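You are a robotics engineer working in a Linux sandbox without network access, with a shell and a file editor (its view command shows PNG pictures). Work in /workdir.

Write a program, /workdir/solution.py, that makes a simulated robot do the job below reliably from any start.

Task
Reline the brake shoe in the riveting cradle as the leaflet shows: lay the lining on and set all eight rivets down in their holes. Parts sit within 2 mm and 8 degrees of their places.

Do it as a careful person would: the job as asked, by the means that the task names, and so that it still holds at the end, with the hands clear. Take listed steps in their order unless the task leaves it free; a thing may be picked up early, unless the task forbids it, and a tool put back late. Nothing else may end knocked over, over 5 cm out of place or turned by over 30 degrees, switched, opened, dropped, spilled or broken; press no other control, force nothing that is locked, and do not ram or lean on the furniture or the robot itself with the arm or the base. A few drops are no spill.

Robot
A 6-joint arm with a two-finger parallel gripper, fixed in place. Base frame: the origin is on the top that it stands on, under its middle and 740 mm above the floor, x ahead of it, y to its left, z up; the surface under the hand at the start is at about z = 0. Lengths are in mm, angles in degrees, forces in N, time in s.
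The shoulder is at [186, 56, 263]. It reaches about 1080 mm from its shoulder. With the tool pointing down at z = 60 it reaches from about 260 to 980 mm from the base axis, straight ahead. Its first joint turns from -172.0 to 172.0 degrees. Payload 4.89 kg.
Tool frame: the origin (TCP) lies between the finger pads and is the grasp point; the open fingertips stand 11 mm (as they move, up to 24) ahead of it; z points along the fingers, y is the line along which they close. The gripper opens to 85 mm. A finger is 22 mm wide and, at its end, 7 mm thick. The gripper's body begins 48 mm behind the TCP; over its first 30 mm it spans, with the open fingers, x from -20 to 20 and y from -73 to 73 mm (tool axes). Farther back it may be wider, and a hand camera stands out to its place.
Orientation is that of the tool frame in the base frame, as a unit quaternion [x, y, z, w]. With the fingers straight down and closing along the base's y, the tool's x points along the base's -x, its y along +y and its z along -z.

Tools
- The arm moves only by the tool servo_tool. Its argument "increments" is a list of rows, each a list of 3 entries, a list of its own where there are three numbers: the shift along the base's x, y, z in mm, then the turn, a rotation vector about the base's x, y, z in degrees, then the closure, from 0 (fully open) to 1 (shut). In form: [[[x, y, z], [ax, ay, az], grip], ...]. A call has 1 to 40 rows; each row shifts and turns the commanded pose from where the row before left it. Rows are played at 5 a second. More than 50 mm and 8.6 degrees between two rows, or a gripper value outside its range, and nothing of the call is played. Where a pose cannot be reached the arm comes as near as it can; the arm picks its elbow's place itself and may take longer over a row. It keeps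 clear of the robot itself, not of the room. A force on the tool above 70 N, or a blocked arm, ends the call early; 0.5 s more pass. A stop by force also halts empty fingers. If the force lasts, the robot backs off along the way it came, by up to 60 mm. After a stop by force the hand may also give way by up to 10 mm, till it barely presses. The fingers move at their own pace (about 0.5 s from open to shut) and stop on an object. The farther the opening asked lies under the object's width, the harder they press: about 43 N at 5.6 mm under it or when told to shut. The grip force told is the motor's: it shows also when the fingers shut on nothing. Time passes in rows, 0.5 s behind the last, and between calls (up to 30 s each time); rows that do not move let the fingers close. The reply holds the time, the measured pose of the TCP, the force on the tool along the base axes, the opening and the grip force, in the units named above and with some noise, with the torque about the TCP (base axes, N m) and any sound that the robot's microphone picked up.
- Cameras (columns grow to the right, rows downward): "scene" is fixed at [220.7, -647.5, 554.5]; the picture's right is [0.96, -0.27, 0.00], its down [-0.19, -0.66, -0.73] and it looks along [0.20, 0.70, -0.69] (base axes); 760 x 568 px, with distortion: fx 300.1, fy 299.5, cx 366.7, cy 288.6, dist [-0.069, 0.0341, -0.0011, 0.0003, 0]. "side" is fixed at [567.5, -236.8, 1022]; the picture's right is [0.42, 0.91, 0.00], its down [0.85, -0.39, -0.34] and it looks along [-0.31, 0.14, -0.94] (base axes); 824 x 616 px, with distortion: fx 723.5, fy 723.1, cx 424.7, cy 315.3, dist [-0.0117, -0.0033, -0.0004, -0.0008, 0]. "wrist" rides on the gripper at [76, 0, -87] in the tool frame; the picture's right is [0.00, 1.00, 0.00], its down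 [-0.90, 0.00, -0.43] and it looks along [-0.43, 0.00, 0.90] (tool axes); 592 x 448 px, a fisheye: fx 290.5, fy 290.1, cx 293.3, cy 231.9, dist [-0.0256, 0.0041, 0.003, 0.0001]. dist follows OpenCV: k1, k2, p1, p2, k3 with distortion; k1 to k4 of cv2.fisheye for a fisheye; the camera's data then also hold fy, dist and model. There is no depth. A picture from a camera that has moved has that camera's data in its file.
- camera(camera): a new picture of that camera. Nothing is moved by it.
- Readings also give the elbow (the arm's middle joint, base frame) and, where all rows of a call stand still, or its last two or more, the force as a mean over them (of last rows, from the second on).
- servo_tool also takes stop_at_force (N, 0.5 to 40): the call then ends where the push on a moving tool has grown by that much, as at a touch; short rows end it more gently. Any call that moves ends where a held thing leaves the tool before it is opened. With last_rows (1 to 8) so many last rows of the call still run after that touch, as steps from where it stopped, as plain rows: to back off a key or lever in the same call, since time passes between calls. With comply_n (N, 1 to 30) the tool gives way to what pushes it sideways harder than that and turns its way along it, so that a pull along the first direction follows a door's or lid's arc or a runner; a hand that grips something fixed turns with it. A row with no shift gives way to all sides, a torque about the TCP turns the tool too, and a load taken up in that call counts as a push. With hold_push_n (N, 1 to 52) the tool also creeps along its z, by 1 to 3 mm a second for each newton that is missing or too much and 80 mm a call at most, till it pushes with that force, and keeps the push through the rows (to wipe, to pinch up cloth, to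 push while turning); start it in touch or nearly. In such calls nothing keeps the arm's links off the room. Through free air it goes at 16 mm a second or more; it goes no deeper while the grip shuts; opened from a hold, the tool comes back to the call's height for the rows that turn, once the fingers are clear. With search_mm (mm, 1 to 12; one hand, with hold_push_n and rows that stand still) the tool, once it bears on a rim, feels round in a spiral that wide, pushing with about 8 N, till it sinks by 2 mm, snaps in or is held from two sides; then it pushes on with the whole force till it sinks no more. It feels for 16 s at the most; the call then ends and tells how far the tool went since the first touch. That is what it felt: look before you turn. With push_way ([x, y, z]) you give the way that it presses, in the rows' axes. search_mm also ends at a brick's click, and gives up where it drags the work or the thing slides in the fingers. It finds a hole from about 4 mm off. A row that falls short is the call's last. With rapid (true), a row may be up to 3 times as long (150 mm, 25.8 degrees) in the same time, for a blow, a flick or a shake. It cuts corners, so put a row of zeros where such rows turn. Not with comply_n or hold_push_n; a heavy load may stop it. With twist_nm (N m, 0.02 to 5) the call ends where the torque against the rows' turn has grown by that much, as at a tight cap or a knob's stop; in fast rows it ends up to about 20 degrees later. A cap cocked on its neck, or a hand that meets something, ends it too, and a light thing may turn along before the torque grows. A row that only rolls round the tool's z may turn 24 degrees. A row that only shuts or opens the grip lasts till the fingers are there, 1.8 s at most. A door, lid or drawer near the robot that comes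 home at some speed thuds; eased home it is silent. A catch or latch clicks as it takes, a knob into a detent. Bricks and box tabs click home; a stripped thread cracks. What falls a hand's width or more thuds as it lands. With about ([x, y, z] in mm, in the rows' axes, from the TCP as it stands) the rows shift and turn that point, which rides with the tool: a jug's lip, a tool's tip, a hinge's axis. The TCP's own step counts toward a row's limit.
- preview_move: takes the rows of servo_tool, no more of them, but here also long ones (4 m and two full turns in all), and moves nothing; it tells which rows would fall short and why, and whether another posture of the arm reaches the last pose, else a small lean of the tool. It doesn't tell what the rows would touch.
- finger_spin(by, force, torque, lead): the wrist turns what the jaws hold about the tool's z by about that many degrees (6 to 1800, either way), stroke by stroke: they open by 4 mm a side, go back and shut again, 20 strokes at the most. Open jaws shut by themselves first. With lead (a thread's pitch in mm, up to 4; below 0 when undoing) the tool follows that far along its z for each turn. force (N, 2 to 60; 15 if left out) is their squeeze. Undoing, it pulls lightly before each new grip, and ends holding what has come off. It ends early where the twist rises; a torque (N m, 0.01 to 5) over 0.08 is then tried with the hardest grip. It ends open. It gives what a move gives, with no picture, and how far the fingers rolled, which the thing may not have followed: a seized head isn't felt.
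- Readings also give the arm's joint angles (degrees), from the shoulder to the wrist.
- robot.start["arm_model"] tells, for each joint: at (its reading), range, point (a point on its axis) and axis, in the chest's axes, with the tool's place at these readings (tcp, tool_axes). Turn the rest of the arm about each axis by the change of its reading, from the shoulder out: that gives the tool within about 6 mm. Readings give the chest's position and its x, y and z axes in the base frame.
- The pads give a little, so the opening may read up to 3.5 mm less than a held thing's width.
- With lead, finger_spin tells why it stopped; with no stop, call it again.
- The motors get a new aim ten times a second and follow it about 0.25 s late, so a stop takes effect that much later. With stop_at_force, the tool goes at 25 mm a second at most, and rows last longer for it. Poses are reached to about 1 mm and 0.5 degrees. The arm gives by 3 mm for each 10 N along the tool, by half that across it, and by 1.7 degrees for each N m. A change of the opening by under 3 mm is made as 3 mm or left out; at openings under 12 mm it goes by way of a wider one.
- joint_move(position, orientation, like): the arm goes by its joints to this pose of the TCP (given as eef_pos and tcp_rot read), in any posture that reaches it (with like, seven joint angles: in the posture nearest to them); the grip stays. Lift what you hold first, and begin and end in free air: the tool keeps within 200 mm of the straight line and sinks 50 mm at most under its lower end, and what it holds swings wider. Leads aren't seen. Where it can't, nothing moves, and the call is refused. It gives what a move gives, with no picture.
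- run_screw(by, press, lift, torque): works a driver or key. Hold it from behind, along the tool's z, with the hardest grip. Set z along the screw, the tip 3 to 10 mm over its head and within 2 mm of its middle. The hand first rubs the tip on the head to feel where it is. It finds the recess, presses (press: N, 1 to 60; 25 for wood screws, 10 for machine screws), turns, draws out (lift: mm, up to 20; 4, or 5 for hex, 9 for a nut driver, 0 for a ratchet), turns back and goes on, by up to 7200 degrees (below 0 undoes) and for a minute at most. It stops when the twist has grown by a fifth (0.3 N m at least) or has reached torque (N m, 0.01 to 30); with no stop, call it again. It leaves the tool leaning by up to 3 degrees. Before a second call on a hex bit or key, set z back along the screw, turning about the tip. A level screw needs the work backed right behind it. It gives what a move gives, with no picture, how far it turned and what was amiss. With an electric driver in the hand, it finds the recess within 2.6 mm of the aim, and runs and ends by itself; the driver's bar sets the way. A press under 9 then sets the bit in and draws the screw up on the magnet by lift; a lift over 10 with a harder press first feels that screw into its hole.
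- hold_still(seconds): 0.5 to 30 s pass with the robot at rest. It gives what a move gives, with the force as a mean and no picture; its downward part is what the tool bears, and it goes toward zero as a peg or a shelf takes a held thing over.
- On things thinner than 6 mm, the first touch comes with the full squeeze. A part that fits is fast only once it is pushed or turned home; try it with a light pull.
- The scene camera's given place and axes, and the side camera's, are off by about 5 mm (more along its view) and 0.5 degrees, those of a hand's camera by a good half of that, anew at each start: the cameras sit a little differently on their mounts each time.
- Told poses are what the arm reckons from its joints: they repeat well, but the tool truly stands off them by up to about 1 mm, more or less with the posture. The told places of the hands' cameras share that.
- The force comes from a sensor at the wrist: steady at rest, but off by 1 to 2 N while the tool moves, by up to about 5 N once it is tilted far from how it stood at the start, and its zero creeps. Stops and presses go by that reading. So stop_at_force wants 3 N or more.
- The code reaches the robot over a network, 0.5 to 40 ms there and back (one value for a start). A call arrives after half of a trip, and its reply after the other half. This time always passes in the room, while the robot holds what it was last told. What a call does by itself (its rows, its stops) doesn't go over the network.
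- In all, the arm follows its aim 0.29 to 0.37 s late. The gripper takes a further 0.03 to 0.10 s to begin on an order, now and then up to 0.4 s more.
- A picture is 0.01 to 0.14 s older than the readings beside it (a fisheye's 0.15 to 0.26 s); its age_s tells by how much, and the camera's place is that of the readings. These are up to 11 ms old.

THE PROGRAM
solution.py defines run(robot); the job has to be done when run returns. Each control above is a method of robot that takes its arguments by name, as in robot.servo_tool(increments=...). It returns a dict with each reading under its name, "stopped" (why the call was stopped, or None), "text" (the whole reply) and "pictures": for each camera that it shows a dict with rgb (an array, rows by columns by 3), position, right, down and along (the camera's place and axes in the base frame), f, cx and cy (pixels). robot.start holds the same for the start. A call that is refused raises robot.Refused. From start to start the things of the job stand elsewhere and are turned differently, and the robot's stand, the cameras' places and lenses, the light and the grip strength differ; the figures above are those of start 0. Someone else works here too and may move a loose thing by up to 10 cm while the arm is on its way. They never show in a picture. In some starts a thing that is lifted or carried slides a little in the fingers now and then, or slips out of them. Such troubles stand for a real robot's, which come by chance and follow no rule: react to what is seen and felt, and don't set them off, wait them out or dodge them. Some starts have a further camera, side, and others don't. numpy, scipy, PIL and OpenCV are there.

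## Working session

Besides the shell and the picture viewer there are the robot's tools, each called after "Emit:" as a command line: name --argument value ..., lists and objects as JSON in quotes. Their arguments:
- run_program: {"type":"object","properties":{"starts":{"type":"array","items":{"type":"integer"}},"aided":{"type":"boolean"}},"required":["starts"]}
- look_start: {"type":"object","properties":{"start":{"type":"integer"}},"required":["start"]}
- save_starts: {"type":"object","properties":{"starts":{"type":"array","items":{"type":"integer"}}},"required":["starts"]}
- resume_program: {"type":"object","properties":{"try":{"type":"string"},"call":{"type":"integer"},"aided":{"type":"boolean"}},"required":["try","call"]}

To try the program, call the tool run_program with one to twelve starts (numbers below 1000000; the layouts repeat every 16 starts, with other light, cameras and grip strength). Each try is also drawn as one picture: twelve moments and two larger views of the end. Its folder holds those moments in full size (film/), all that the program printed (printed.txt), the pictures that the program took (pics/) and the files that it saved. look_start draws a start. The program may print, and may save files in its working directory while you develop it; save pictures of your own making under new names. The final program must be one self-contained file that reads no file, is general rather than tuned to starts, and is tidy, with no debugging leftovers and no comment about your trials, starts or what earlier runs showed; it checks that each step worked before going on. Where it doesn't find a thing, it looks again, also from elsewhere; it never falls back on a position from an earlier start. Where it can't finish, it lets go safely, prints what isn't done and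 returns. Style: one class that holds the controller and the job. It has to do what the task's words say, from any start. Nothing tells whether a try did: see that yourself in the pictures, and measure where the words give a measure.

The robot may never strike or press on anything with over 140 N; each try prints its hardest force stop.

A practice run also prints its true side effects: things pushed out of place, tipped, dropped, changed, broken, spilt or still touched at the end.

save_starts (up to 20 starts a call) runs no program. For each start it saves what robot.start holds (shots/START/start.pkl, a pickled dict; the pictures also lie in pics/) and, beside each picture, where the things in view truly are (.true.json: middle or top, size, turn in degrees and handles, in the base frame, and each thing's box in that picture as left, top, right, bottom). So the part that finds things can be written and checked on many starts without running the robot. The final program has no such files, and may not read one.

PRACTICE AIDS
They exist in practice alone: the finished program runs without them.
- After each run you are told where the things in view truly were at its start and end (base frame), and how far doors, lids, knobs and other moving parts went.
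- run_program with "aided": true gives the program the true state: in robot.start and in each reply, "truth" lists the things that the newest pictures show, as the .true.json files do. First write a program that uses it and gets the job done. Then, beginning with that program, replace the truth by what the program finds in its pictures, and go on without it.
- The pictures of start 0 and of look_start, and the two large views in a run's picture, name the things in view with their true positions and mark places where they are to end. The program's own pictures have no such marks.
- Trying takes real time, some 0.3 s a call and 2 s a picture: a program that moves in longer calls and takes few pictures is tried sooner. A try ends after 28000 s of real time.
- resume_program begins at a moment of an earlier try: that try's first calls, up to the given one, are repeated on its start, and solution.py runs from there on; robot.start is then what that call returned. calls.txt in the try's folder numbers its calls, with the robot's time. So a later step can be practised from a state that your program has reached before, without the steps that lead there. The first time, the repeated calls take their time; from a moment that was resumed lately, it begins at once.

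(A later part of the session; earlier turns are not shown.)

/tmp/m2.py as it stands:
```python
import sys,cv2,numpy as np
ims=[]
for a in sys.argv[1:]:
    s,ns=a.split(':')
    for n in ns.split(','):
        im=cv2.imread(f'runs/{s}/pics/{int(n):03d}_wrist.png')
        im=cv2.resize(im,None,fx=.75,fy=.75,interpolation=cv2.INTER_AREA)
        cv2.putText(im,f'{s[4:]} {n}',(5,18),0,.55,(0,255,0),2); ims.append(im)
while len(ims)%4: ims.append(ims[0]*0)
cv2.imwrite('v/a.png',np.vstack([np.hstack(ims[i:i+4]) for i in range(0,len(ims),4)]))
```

View /workdir/v/ends.png

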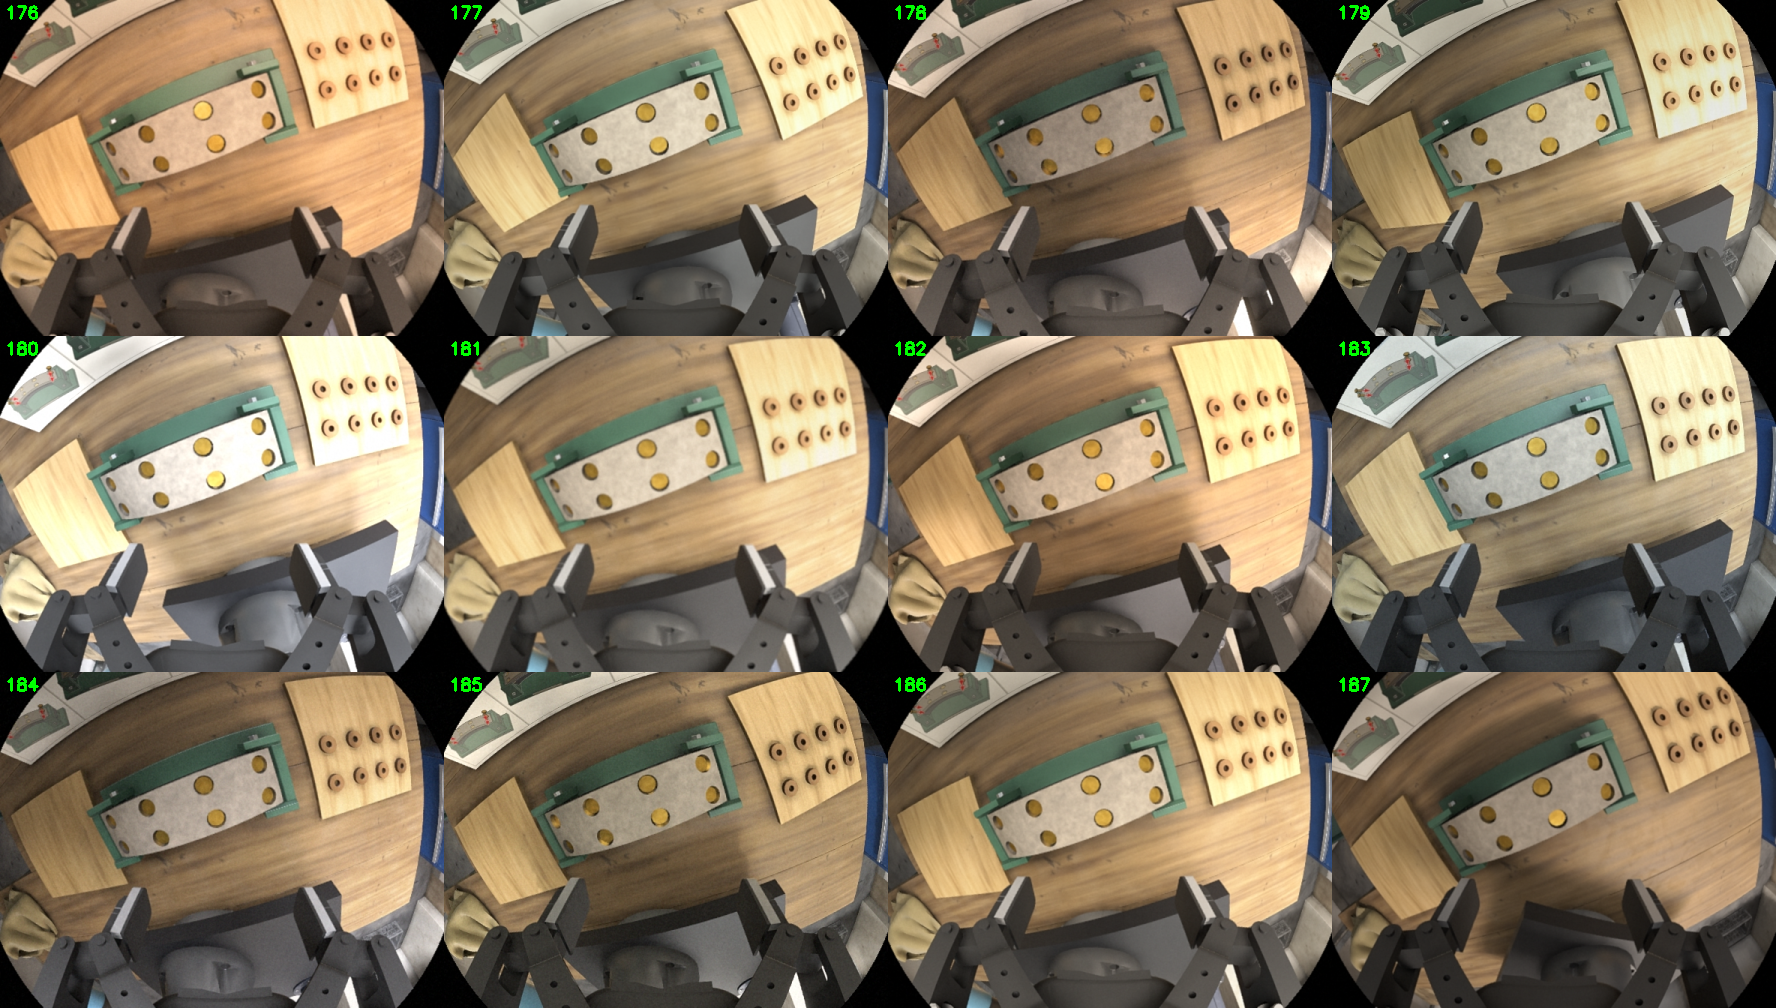

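View /workdir/v/r178.png

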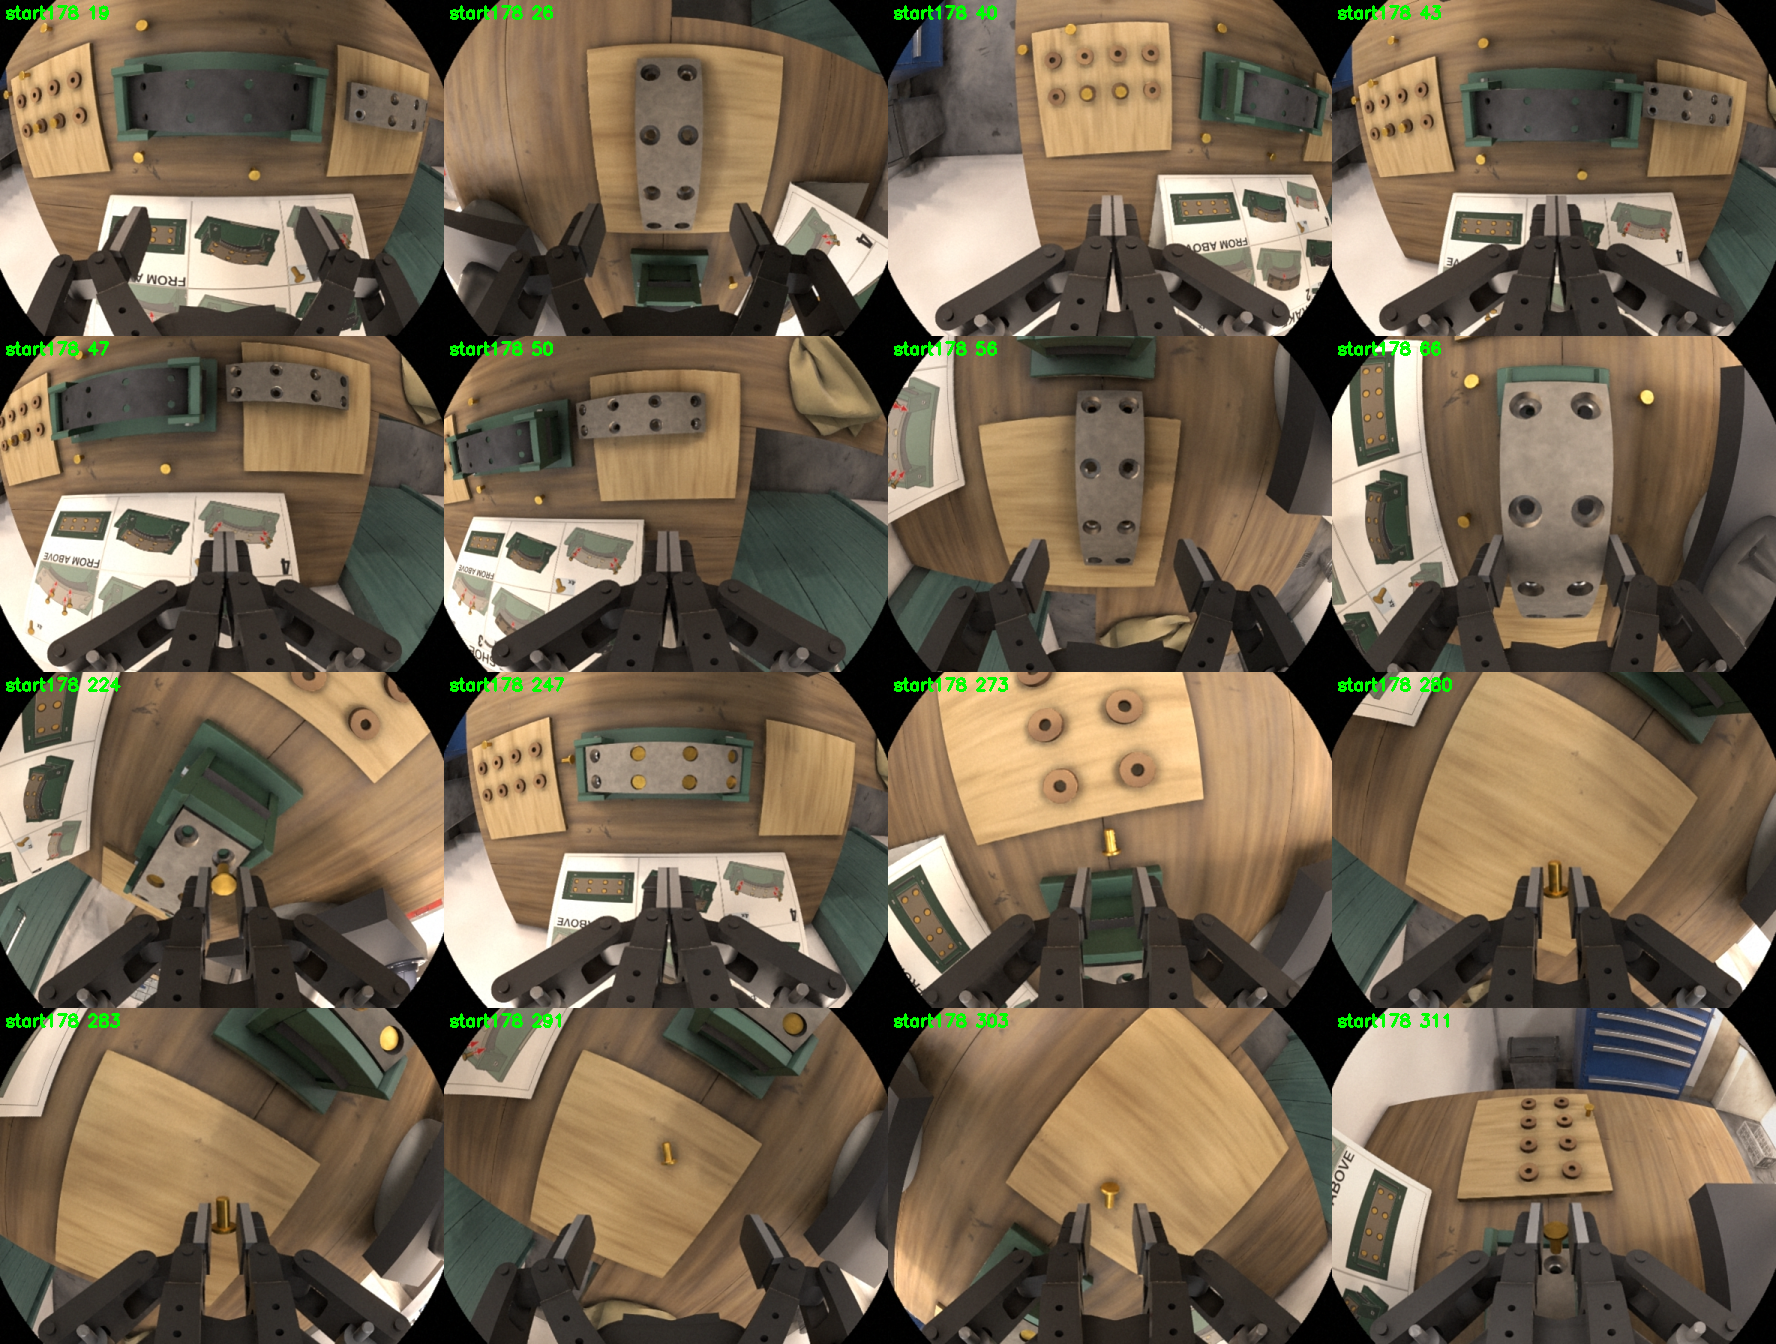

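View /workdir/v/r187.png

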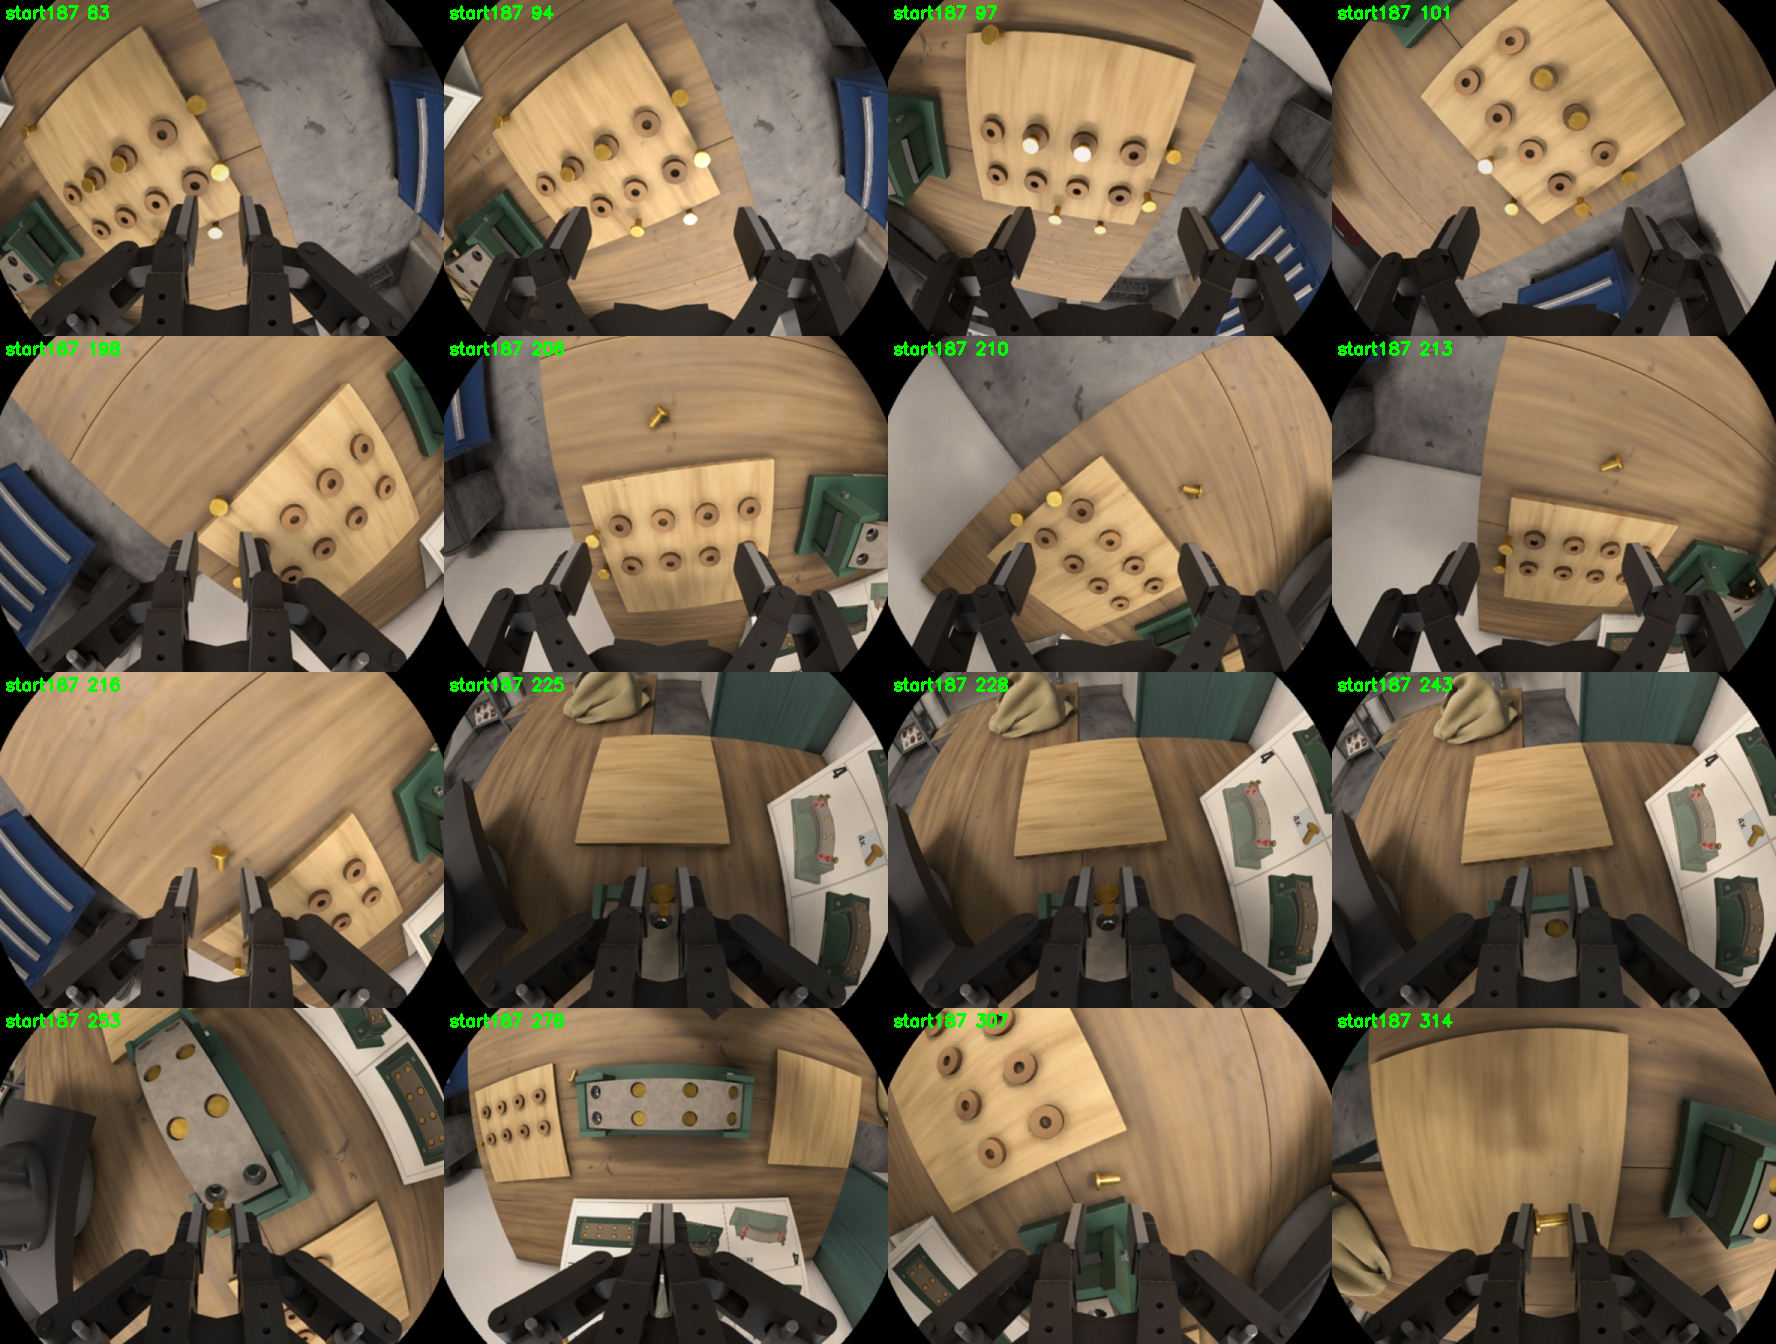

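View /workdir/v/rx.png

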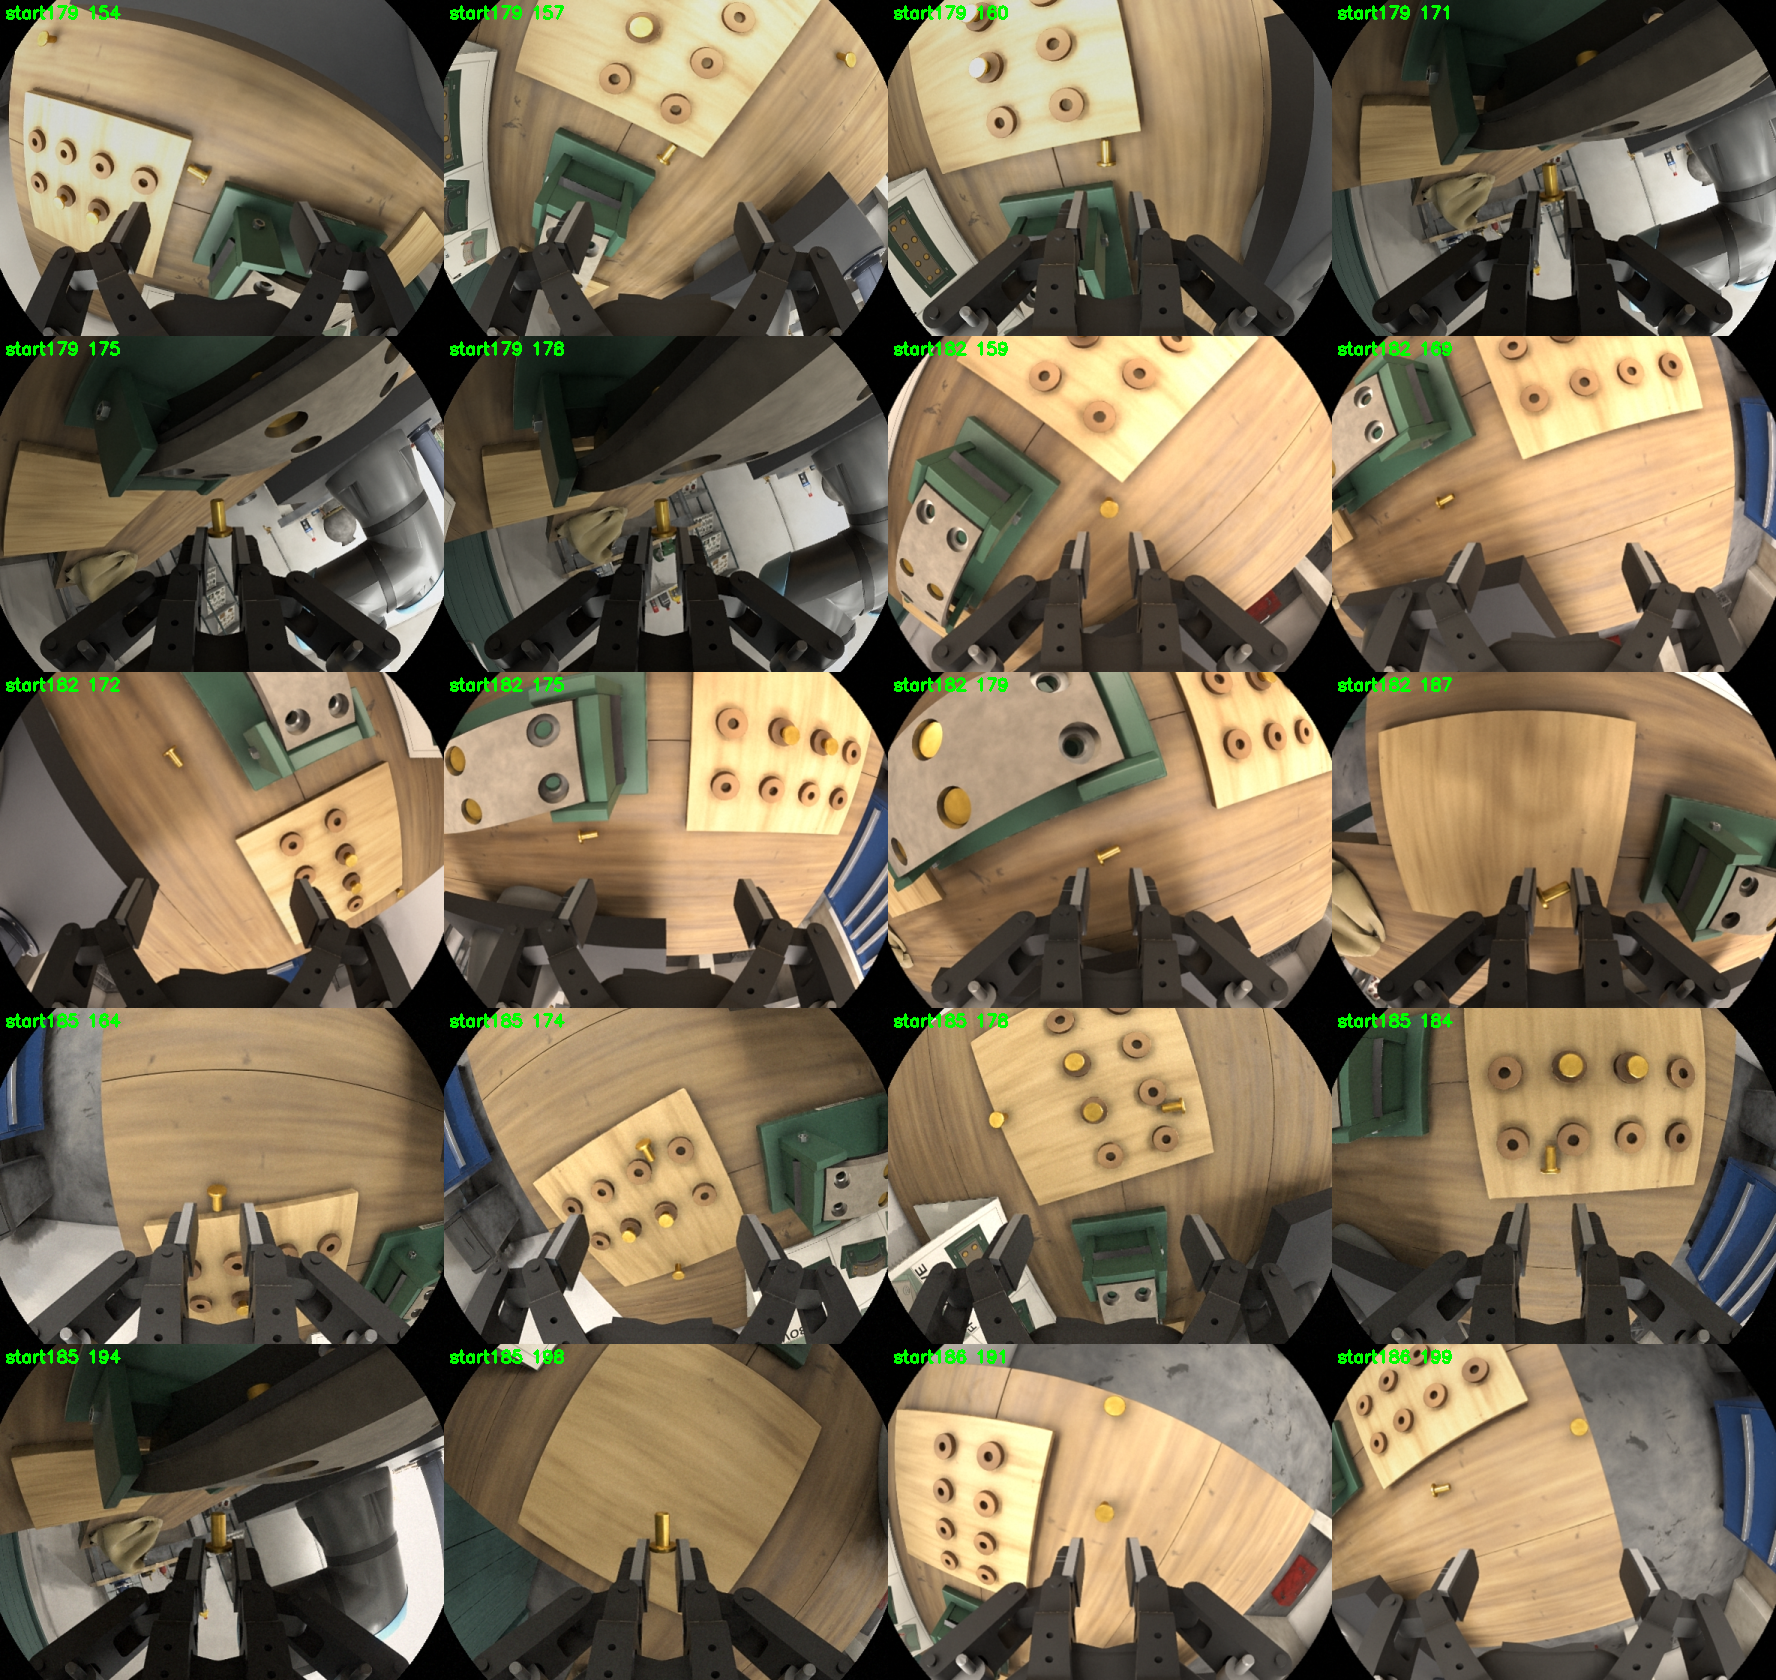

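```bash
cd /workdir && sed -n 1,5p runs/065_start178/calls.txt; python3 - <<'E'
import glob
for s,a,b in ((178,224,247),(187,253,278),(187,83,94),(178,26,40),(179,142,154)):
    d=f'runs/065_start{s}'
    L=open(d+'/calls.txt').read().splitlines()
    cams=[i for i,l in enumerate(L) if l.split()[3]=='camera']
    P=[int(f.split('/')[-1][:3]) for f in sorted(glob.glob(d+'/pics/*_wrist.json'))[1:]]
    i,j=cams[P.index(a)],cams[P.index(b)]
    print('==',s,a,b)
    for l in L[i:j+1]: print(l[:230])
E
python3 /tmp/m2.py 065_start179:59,62,65,69,72,75,134,142,147,150,154,157
```

```text
1 1.6 s servo_tool
2 1.6 s preview_move
3 4.2 s servo_tool
4 4.2 s camera
5 4.5 s preview_move
== 178 224 247
192 329.5 s camera
193 331.1 s servo_tool
194 333.1 s servo_tool
195 334.4 s servo_tool
196 335.9 s servo_tool
197 337.3 s servo_tool
198 338.7 s servo_tool
199 340.0 s servo_tool
200 341.4 s servo_tool
201 342.7 s servo_tool
202 344.3 s servo_tool
203 345.6 s servo_tool
204 347.2 s servo_tool
205 348.5 s servo_tool
206 350.1 s servo_tool
207 351.4 s servo_tool
208 353.1 s servo_tool
209 353.3 s preview_move
210 357.3 s servo_tool
211 357.5 s preview_move
212 362.0 s servo_tool
213 362.0 s camera
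== 187 253 278
219 348.7 s camera
220 350.3 s servo_tool
221 352.5 s servo_tool
222 353.8 s servo_tool
223 355.3 s servo_tool
224 356.6 s servo_tool
225 358.0 s servo_tool
226 359.4 s servo_tool
227 360.6 s servo_tool
228 361.9 s servo_tool
229 363.5 s servo_tool
230 364.8 s servo_tool
231 366.3 s servo_tool
232 367.6 s servo_tool
233 369.1 s servo_tool
234 370.4 s servo_tool
235 372.1 s servo_tool
236 372.1 s preview_move
237 373.9 s servo_tool
238 382.7 s servo_tool
239 383.3 s servo_tool
240 383.4 s preview_move
241 386.1 s servo_tool
242 386.1 s camera
== 187 83 94
68 115.6 s camera
69 117.6 s servo_tool
70 119.5 s servo_tool
71 121.2 s servo_tool
72 123.5 s servo_tool
73 123.7 s preview_move
74 125.3 s servo_tool
75 126.0 s preview_move
76 127.3 s servo_tool
77 127.4 s camera
== 178 26 40
21 34.8 s camera
22 37.0 s servo_tool
23 39.5 s servo_tool
24 41.3 s servo_tool
25 43.6 s servo_tool
26 43.7 s preview_move
27 45.0 s servo_tool
28 53.9 s servo_tool
29 54.8 s servo_tool
30 54.9 s preview_move
31 59.2 s servo_tool
32 59.3 s camera
== 179 142 154
119 187.1 s camera
120 188.6 s servo_tool
121 190.7 s servo_tool
122 192.3 s servo_tool
123 193.9 s servo_tool
124 193.9 s camera
125 194.6 s preview_move
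126 196.2 s servo_tool
127 196.3 s camera
128 196.5 s preview_move
129 198.1 s servo_tool
130 198.1 s camera
```

View /workdir/v/a.png

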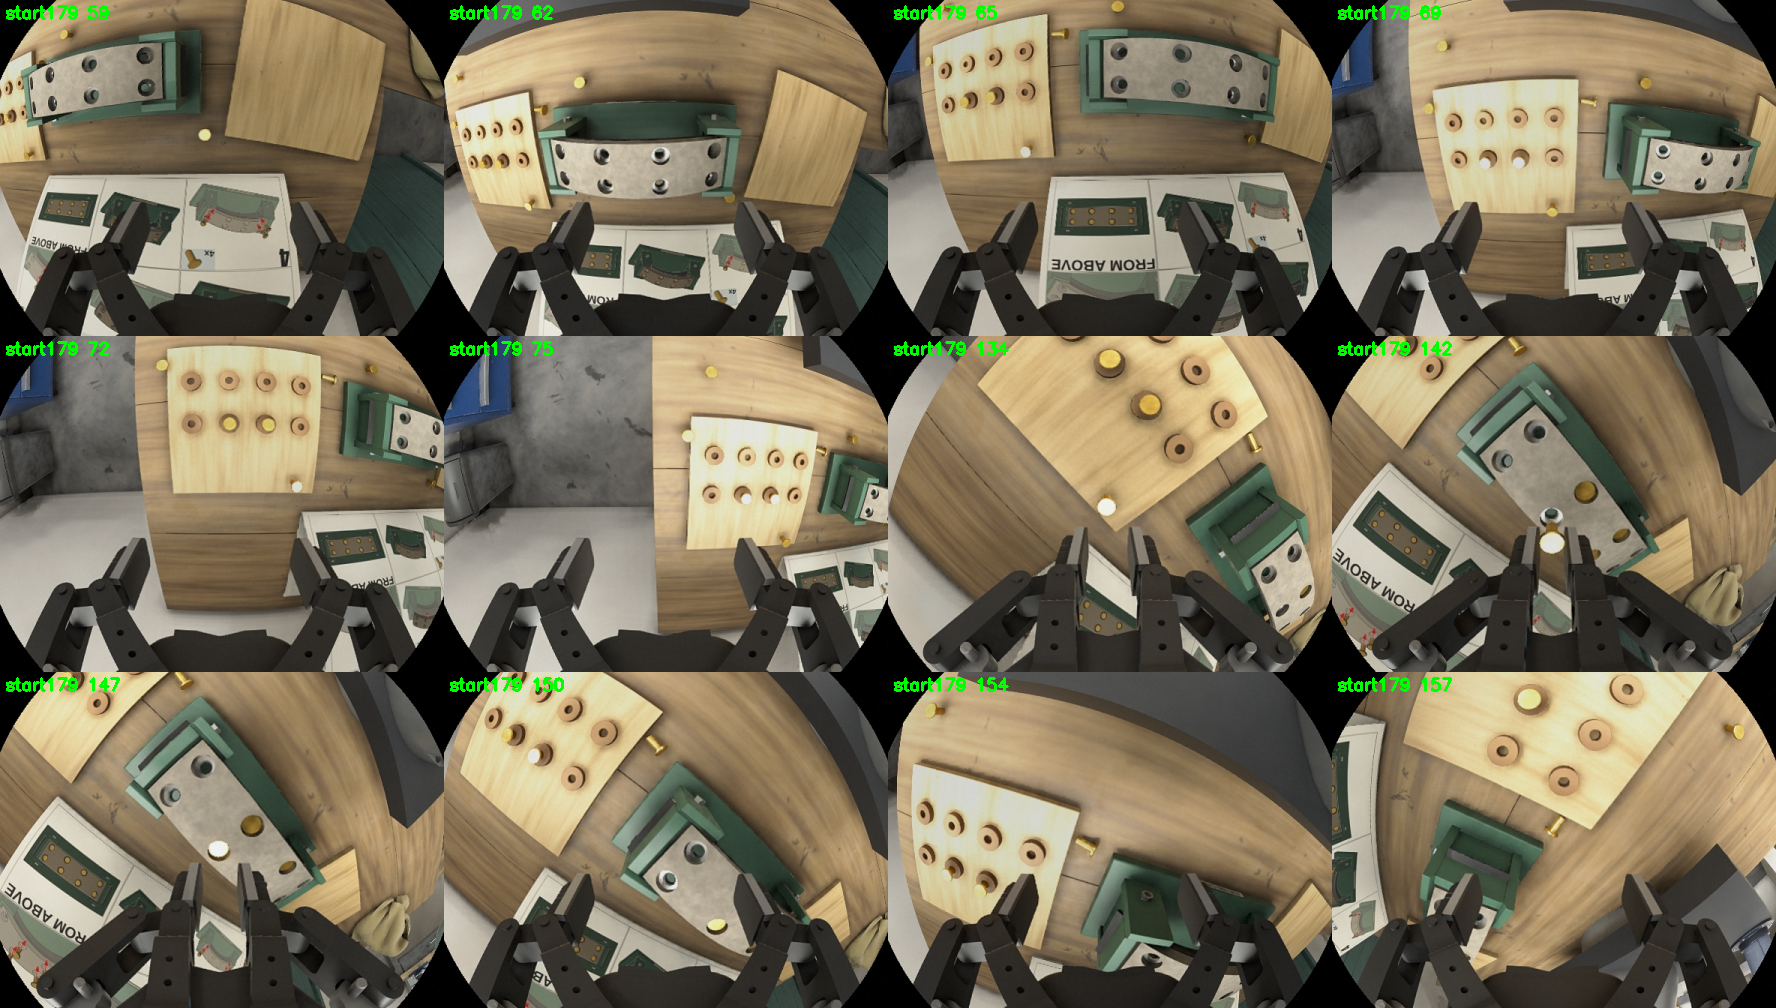

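```bash
cd /workdir && grep -n "def " solution.py
```

```text
65:def shift(x=0.0, y=0.0, z=0.0):
71:def turn(x=0.0, y=0.0, z=0.0):
78:def nudge(six):
82:def inverse(pose):
86:def carry(pose, points):
94:def unit(vectors):
98:def heading(vector):
102:def wrap(angle, period=360.0):
106:def difference(start, end):
112:def between(start, end, step=10.0, step_angle=4.0):
124:def hand_pose(point, yaw, lean=0.0):
129:def on_arch(radius, angle, side=0.0):
134:def solid(pose, half, rounding=0.0):
139:def solid_distance(points, obstacle):
148:def hidden(point, eyes, obstacles):
157:def fingertip(opening):
162:def hand_spheres(opening):
176:def arm_axes(first_joint):
182:def joints_of(poses, flipped):
204:def arm_of(joints):
224:def base_plate():
228:def body_room(joints, spheres):
248:def sweep(start, end, fineness=1):
255:def perches(joints):
271:def camera_pose(picture):
285:    def __init__(self, picture, hand, mount, opening, screens):
303:    def remount(self, mount):
308:    def camera(self):
311:    def project(self, points):
318:    def brass(self, red, green, blue):
320:        def ground(layer):
331:    def dark_spots(self):
338:    def lens_mask(self, shape):
344:    def hand_mask(self, shape):
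359:    def sample(image, pixels):
367:    def sees(self, point):
375:def curve(points, facing):
382:def segment(start, end, facing=UP, step=4.0):
387:def ring(radius, height=0.0, count=24):
392:def mirrored(curves):
398:def rigid_outline(curves, slant=0.3):
401:    def outline(eye):
407:def edge_pixels(view, outline, poses):
415:def edge_strength(view, pixels, normals):
423:def nearest_edges(view, pixels, normals, reach):
435:def evidence(sights, poses):
444:def best_nudge(sights, pose, spans, step):
453:def fit(sights, pose, spread, reaches=(4, 3, 2, 1.5, 1.5)):
486:def top_down(views, layer, grid, height):
499:def border(curves, gap):
506:def rectangle(half_length, half_width, height=0.0, step=4.0):
512:def locate(views, pattern, centre, reach, period=180, taken=(), cell=4.0):
545:def arch_curves(radius, bore, half_width, half_arc):
559:def lining_outline():
567:def cradle_outline():
576:def leaflet_outline():
583:def pad_outline(opening):
592:def rivet_outline(eye):
610:def cradle_pattern():
619:def lining_pattern():
624:def board_pattern(half, bushes=()):
634:def leaflet_pattern():
643:def lining_guesses(views, cradle, cell=5.0, margin=18):
663:def loose_lining(views, cradle):
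667:    def best_of(guesses):
683:def arch_solids(crown, radius):
689:def upright_solid(pose, x_range, y_range, top, rounding=0.0):
696:def cradle_solids(cradle):
707:def board_solids(board, half, bushes=()):
712:def leaflet_solids(leaflet):
720:def rivet_solids(pose):
736:def grid_of(pose, reach, cell):
744:def rivet_match(views, poses, layer="brass"):
759:def best_views(views, point, count=4):
761:    def remoteness(view):
767:def rivet_near(views, point, grounds, reach=7.5):
790:def fit_rivet(views, pose, axes, spread):
796:    def outline(eye):
802:def settle_rivet(views, pose):
807:def rivet_anyhow(views, point, possible):
812:    def brass(views):
832:def brass_spots(views, centre, reach, cell=2.0):
845:def brass_bulks(views, centre, reach, cell=2.5):
859:def without_rivet(views, pose):
870:def sift_rivets(views, found):
882:def held_rivet(view, expected):
903:def hole_shows(view, hole):
941:    def is_rivet(self):
944:    def spheres(self):
951:def rivet_hold(tilt):
963:def rivet_holds(tilt):
971:def pinches(rivet):
976:    def contact(points, among, side):
1005:def lining_hold(tilt, angle, spin):
1012:def lean_of(poses):
1022:    def __init__(self, robot):
1041:    def pose(self):
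1046:    def load(self):
1050:    def flipped(self):
1053:    def joints(self):
1056:    def lag(self):
1060:    def rows(self, poses):
1065:    def play(self, poses, rest=1, **guard):
1089:    def line(self, goal, step=15.0, **guard):
1092:    def feel_round(self):
1097:    def grip(self, opening):
1102:    def let_go(self, opening, way):
1107:    def solids(self):
1119:    def distance(self, points):
1126:    def room(self, poses, spheres):
1131:    def arm_room(self, joints, spheres):
1136:    def bulk(self):
1142:    def effort(self, ways):
1162:    def back_off(self, spheres):
1169:    def make_room(self):
1178:    def draw_back(self):
1195:    def in_reach(self, poses):
1203:    def route(self, goal, beyond=()):
1215:        def free(here, there):
1223:        def length(stops):
1239:    def flip(self):
1253:    def travel(self, ways, costs=0.0):
1282:    def screens(self):
1288:    def look(self):
1293:    def look_at(self, target, eyes, yaw=None):
1313:    def look_down(self, places, height, openings=()):
1325:    def look_around(self, point, distance, count=2):
1339:    def calibrate(self, views):
1353:    def find_cradle(self):
1369:    def fit_cradle(self, views, span):
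1378:    def map_bench(self, views):
1396:    def take_stock(self):
1414:    def grounds_at(self, point):
1424:    def can_rest(self, pose):
1430:    def note_rivets(self, views, centre, reach, close):
1435:        def inside(point):
1438:        def on_bench(point):
1443:        def judged(new):
1476:    def survey_rivets(self, variant):
1487:    def search_on(self):
1499:    def search_near(self, point):
1513:    def take(self, grasp, part, widths, run_up, way):
1533:    def present(self, plan):
1555:    def resting_ways(self):
1575:    def put_aside(self):
1585:    def fit_lining(self, views, guess, spans):
1591:    def find_lining(self, views=()):
1602:    def bed(self):
1605:    def laying_way(self, held, start):
1611:    def pick_lining(self):
1627:    def lay_lining(self):
1651:    def look_over_cradle(self):
1656:    def check_lining(self):
1666:    def place_lining(self):
1677:    def hole(self, index):
1680:    def lining_in(self, view):
1690:    def hole_state(self, index, views):
1697:    def setting_ways(self, index, held=None):
1710:    def crowding(self, grasps, opening, slack=0.0):
1721:    def drawbacks(self, grasps, rivet):
1728:    def head_grips(self, rivet, index):
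1745:    def any_grips(self, rivet):
1759:    def choose_rivet(self, index):
1761:        def trouble(rivet):
1776:    def last_look(self, rivet):
1791:    def pick_rivet(self, rivet, index):
1814:    def set_rivet(self, index):
1847:    def press_rivet(self, index):
1863:    def inspect_hole(self, index):
1871:    def check_rivet(self, index, views):
1888:    def place_rivet(self, index):
1905:    def get_bearings(self):
1917:    def place_rivets(self):
1925:    def persist(self, step, tries):
1936:    def clear_off(self):
1949:    def run(self):
1963:def run(robot):
```

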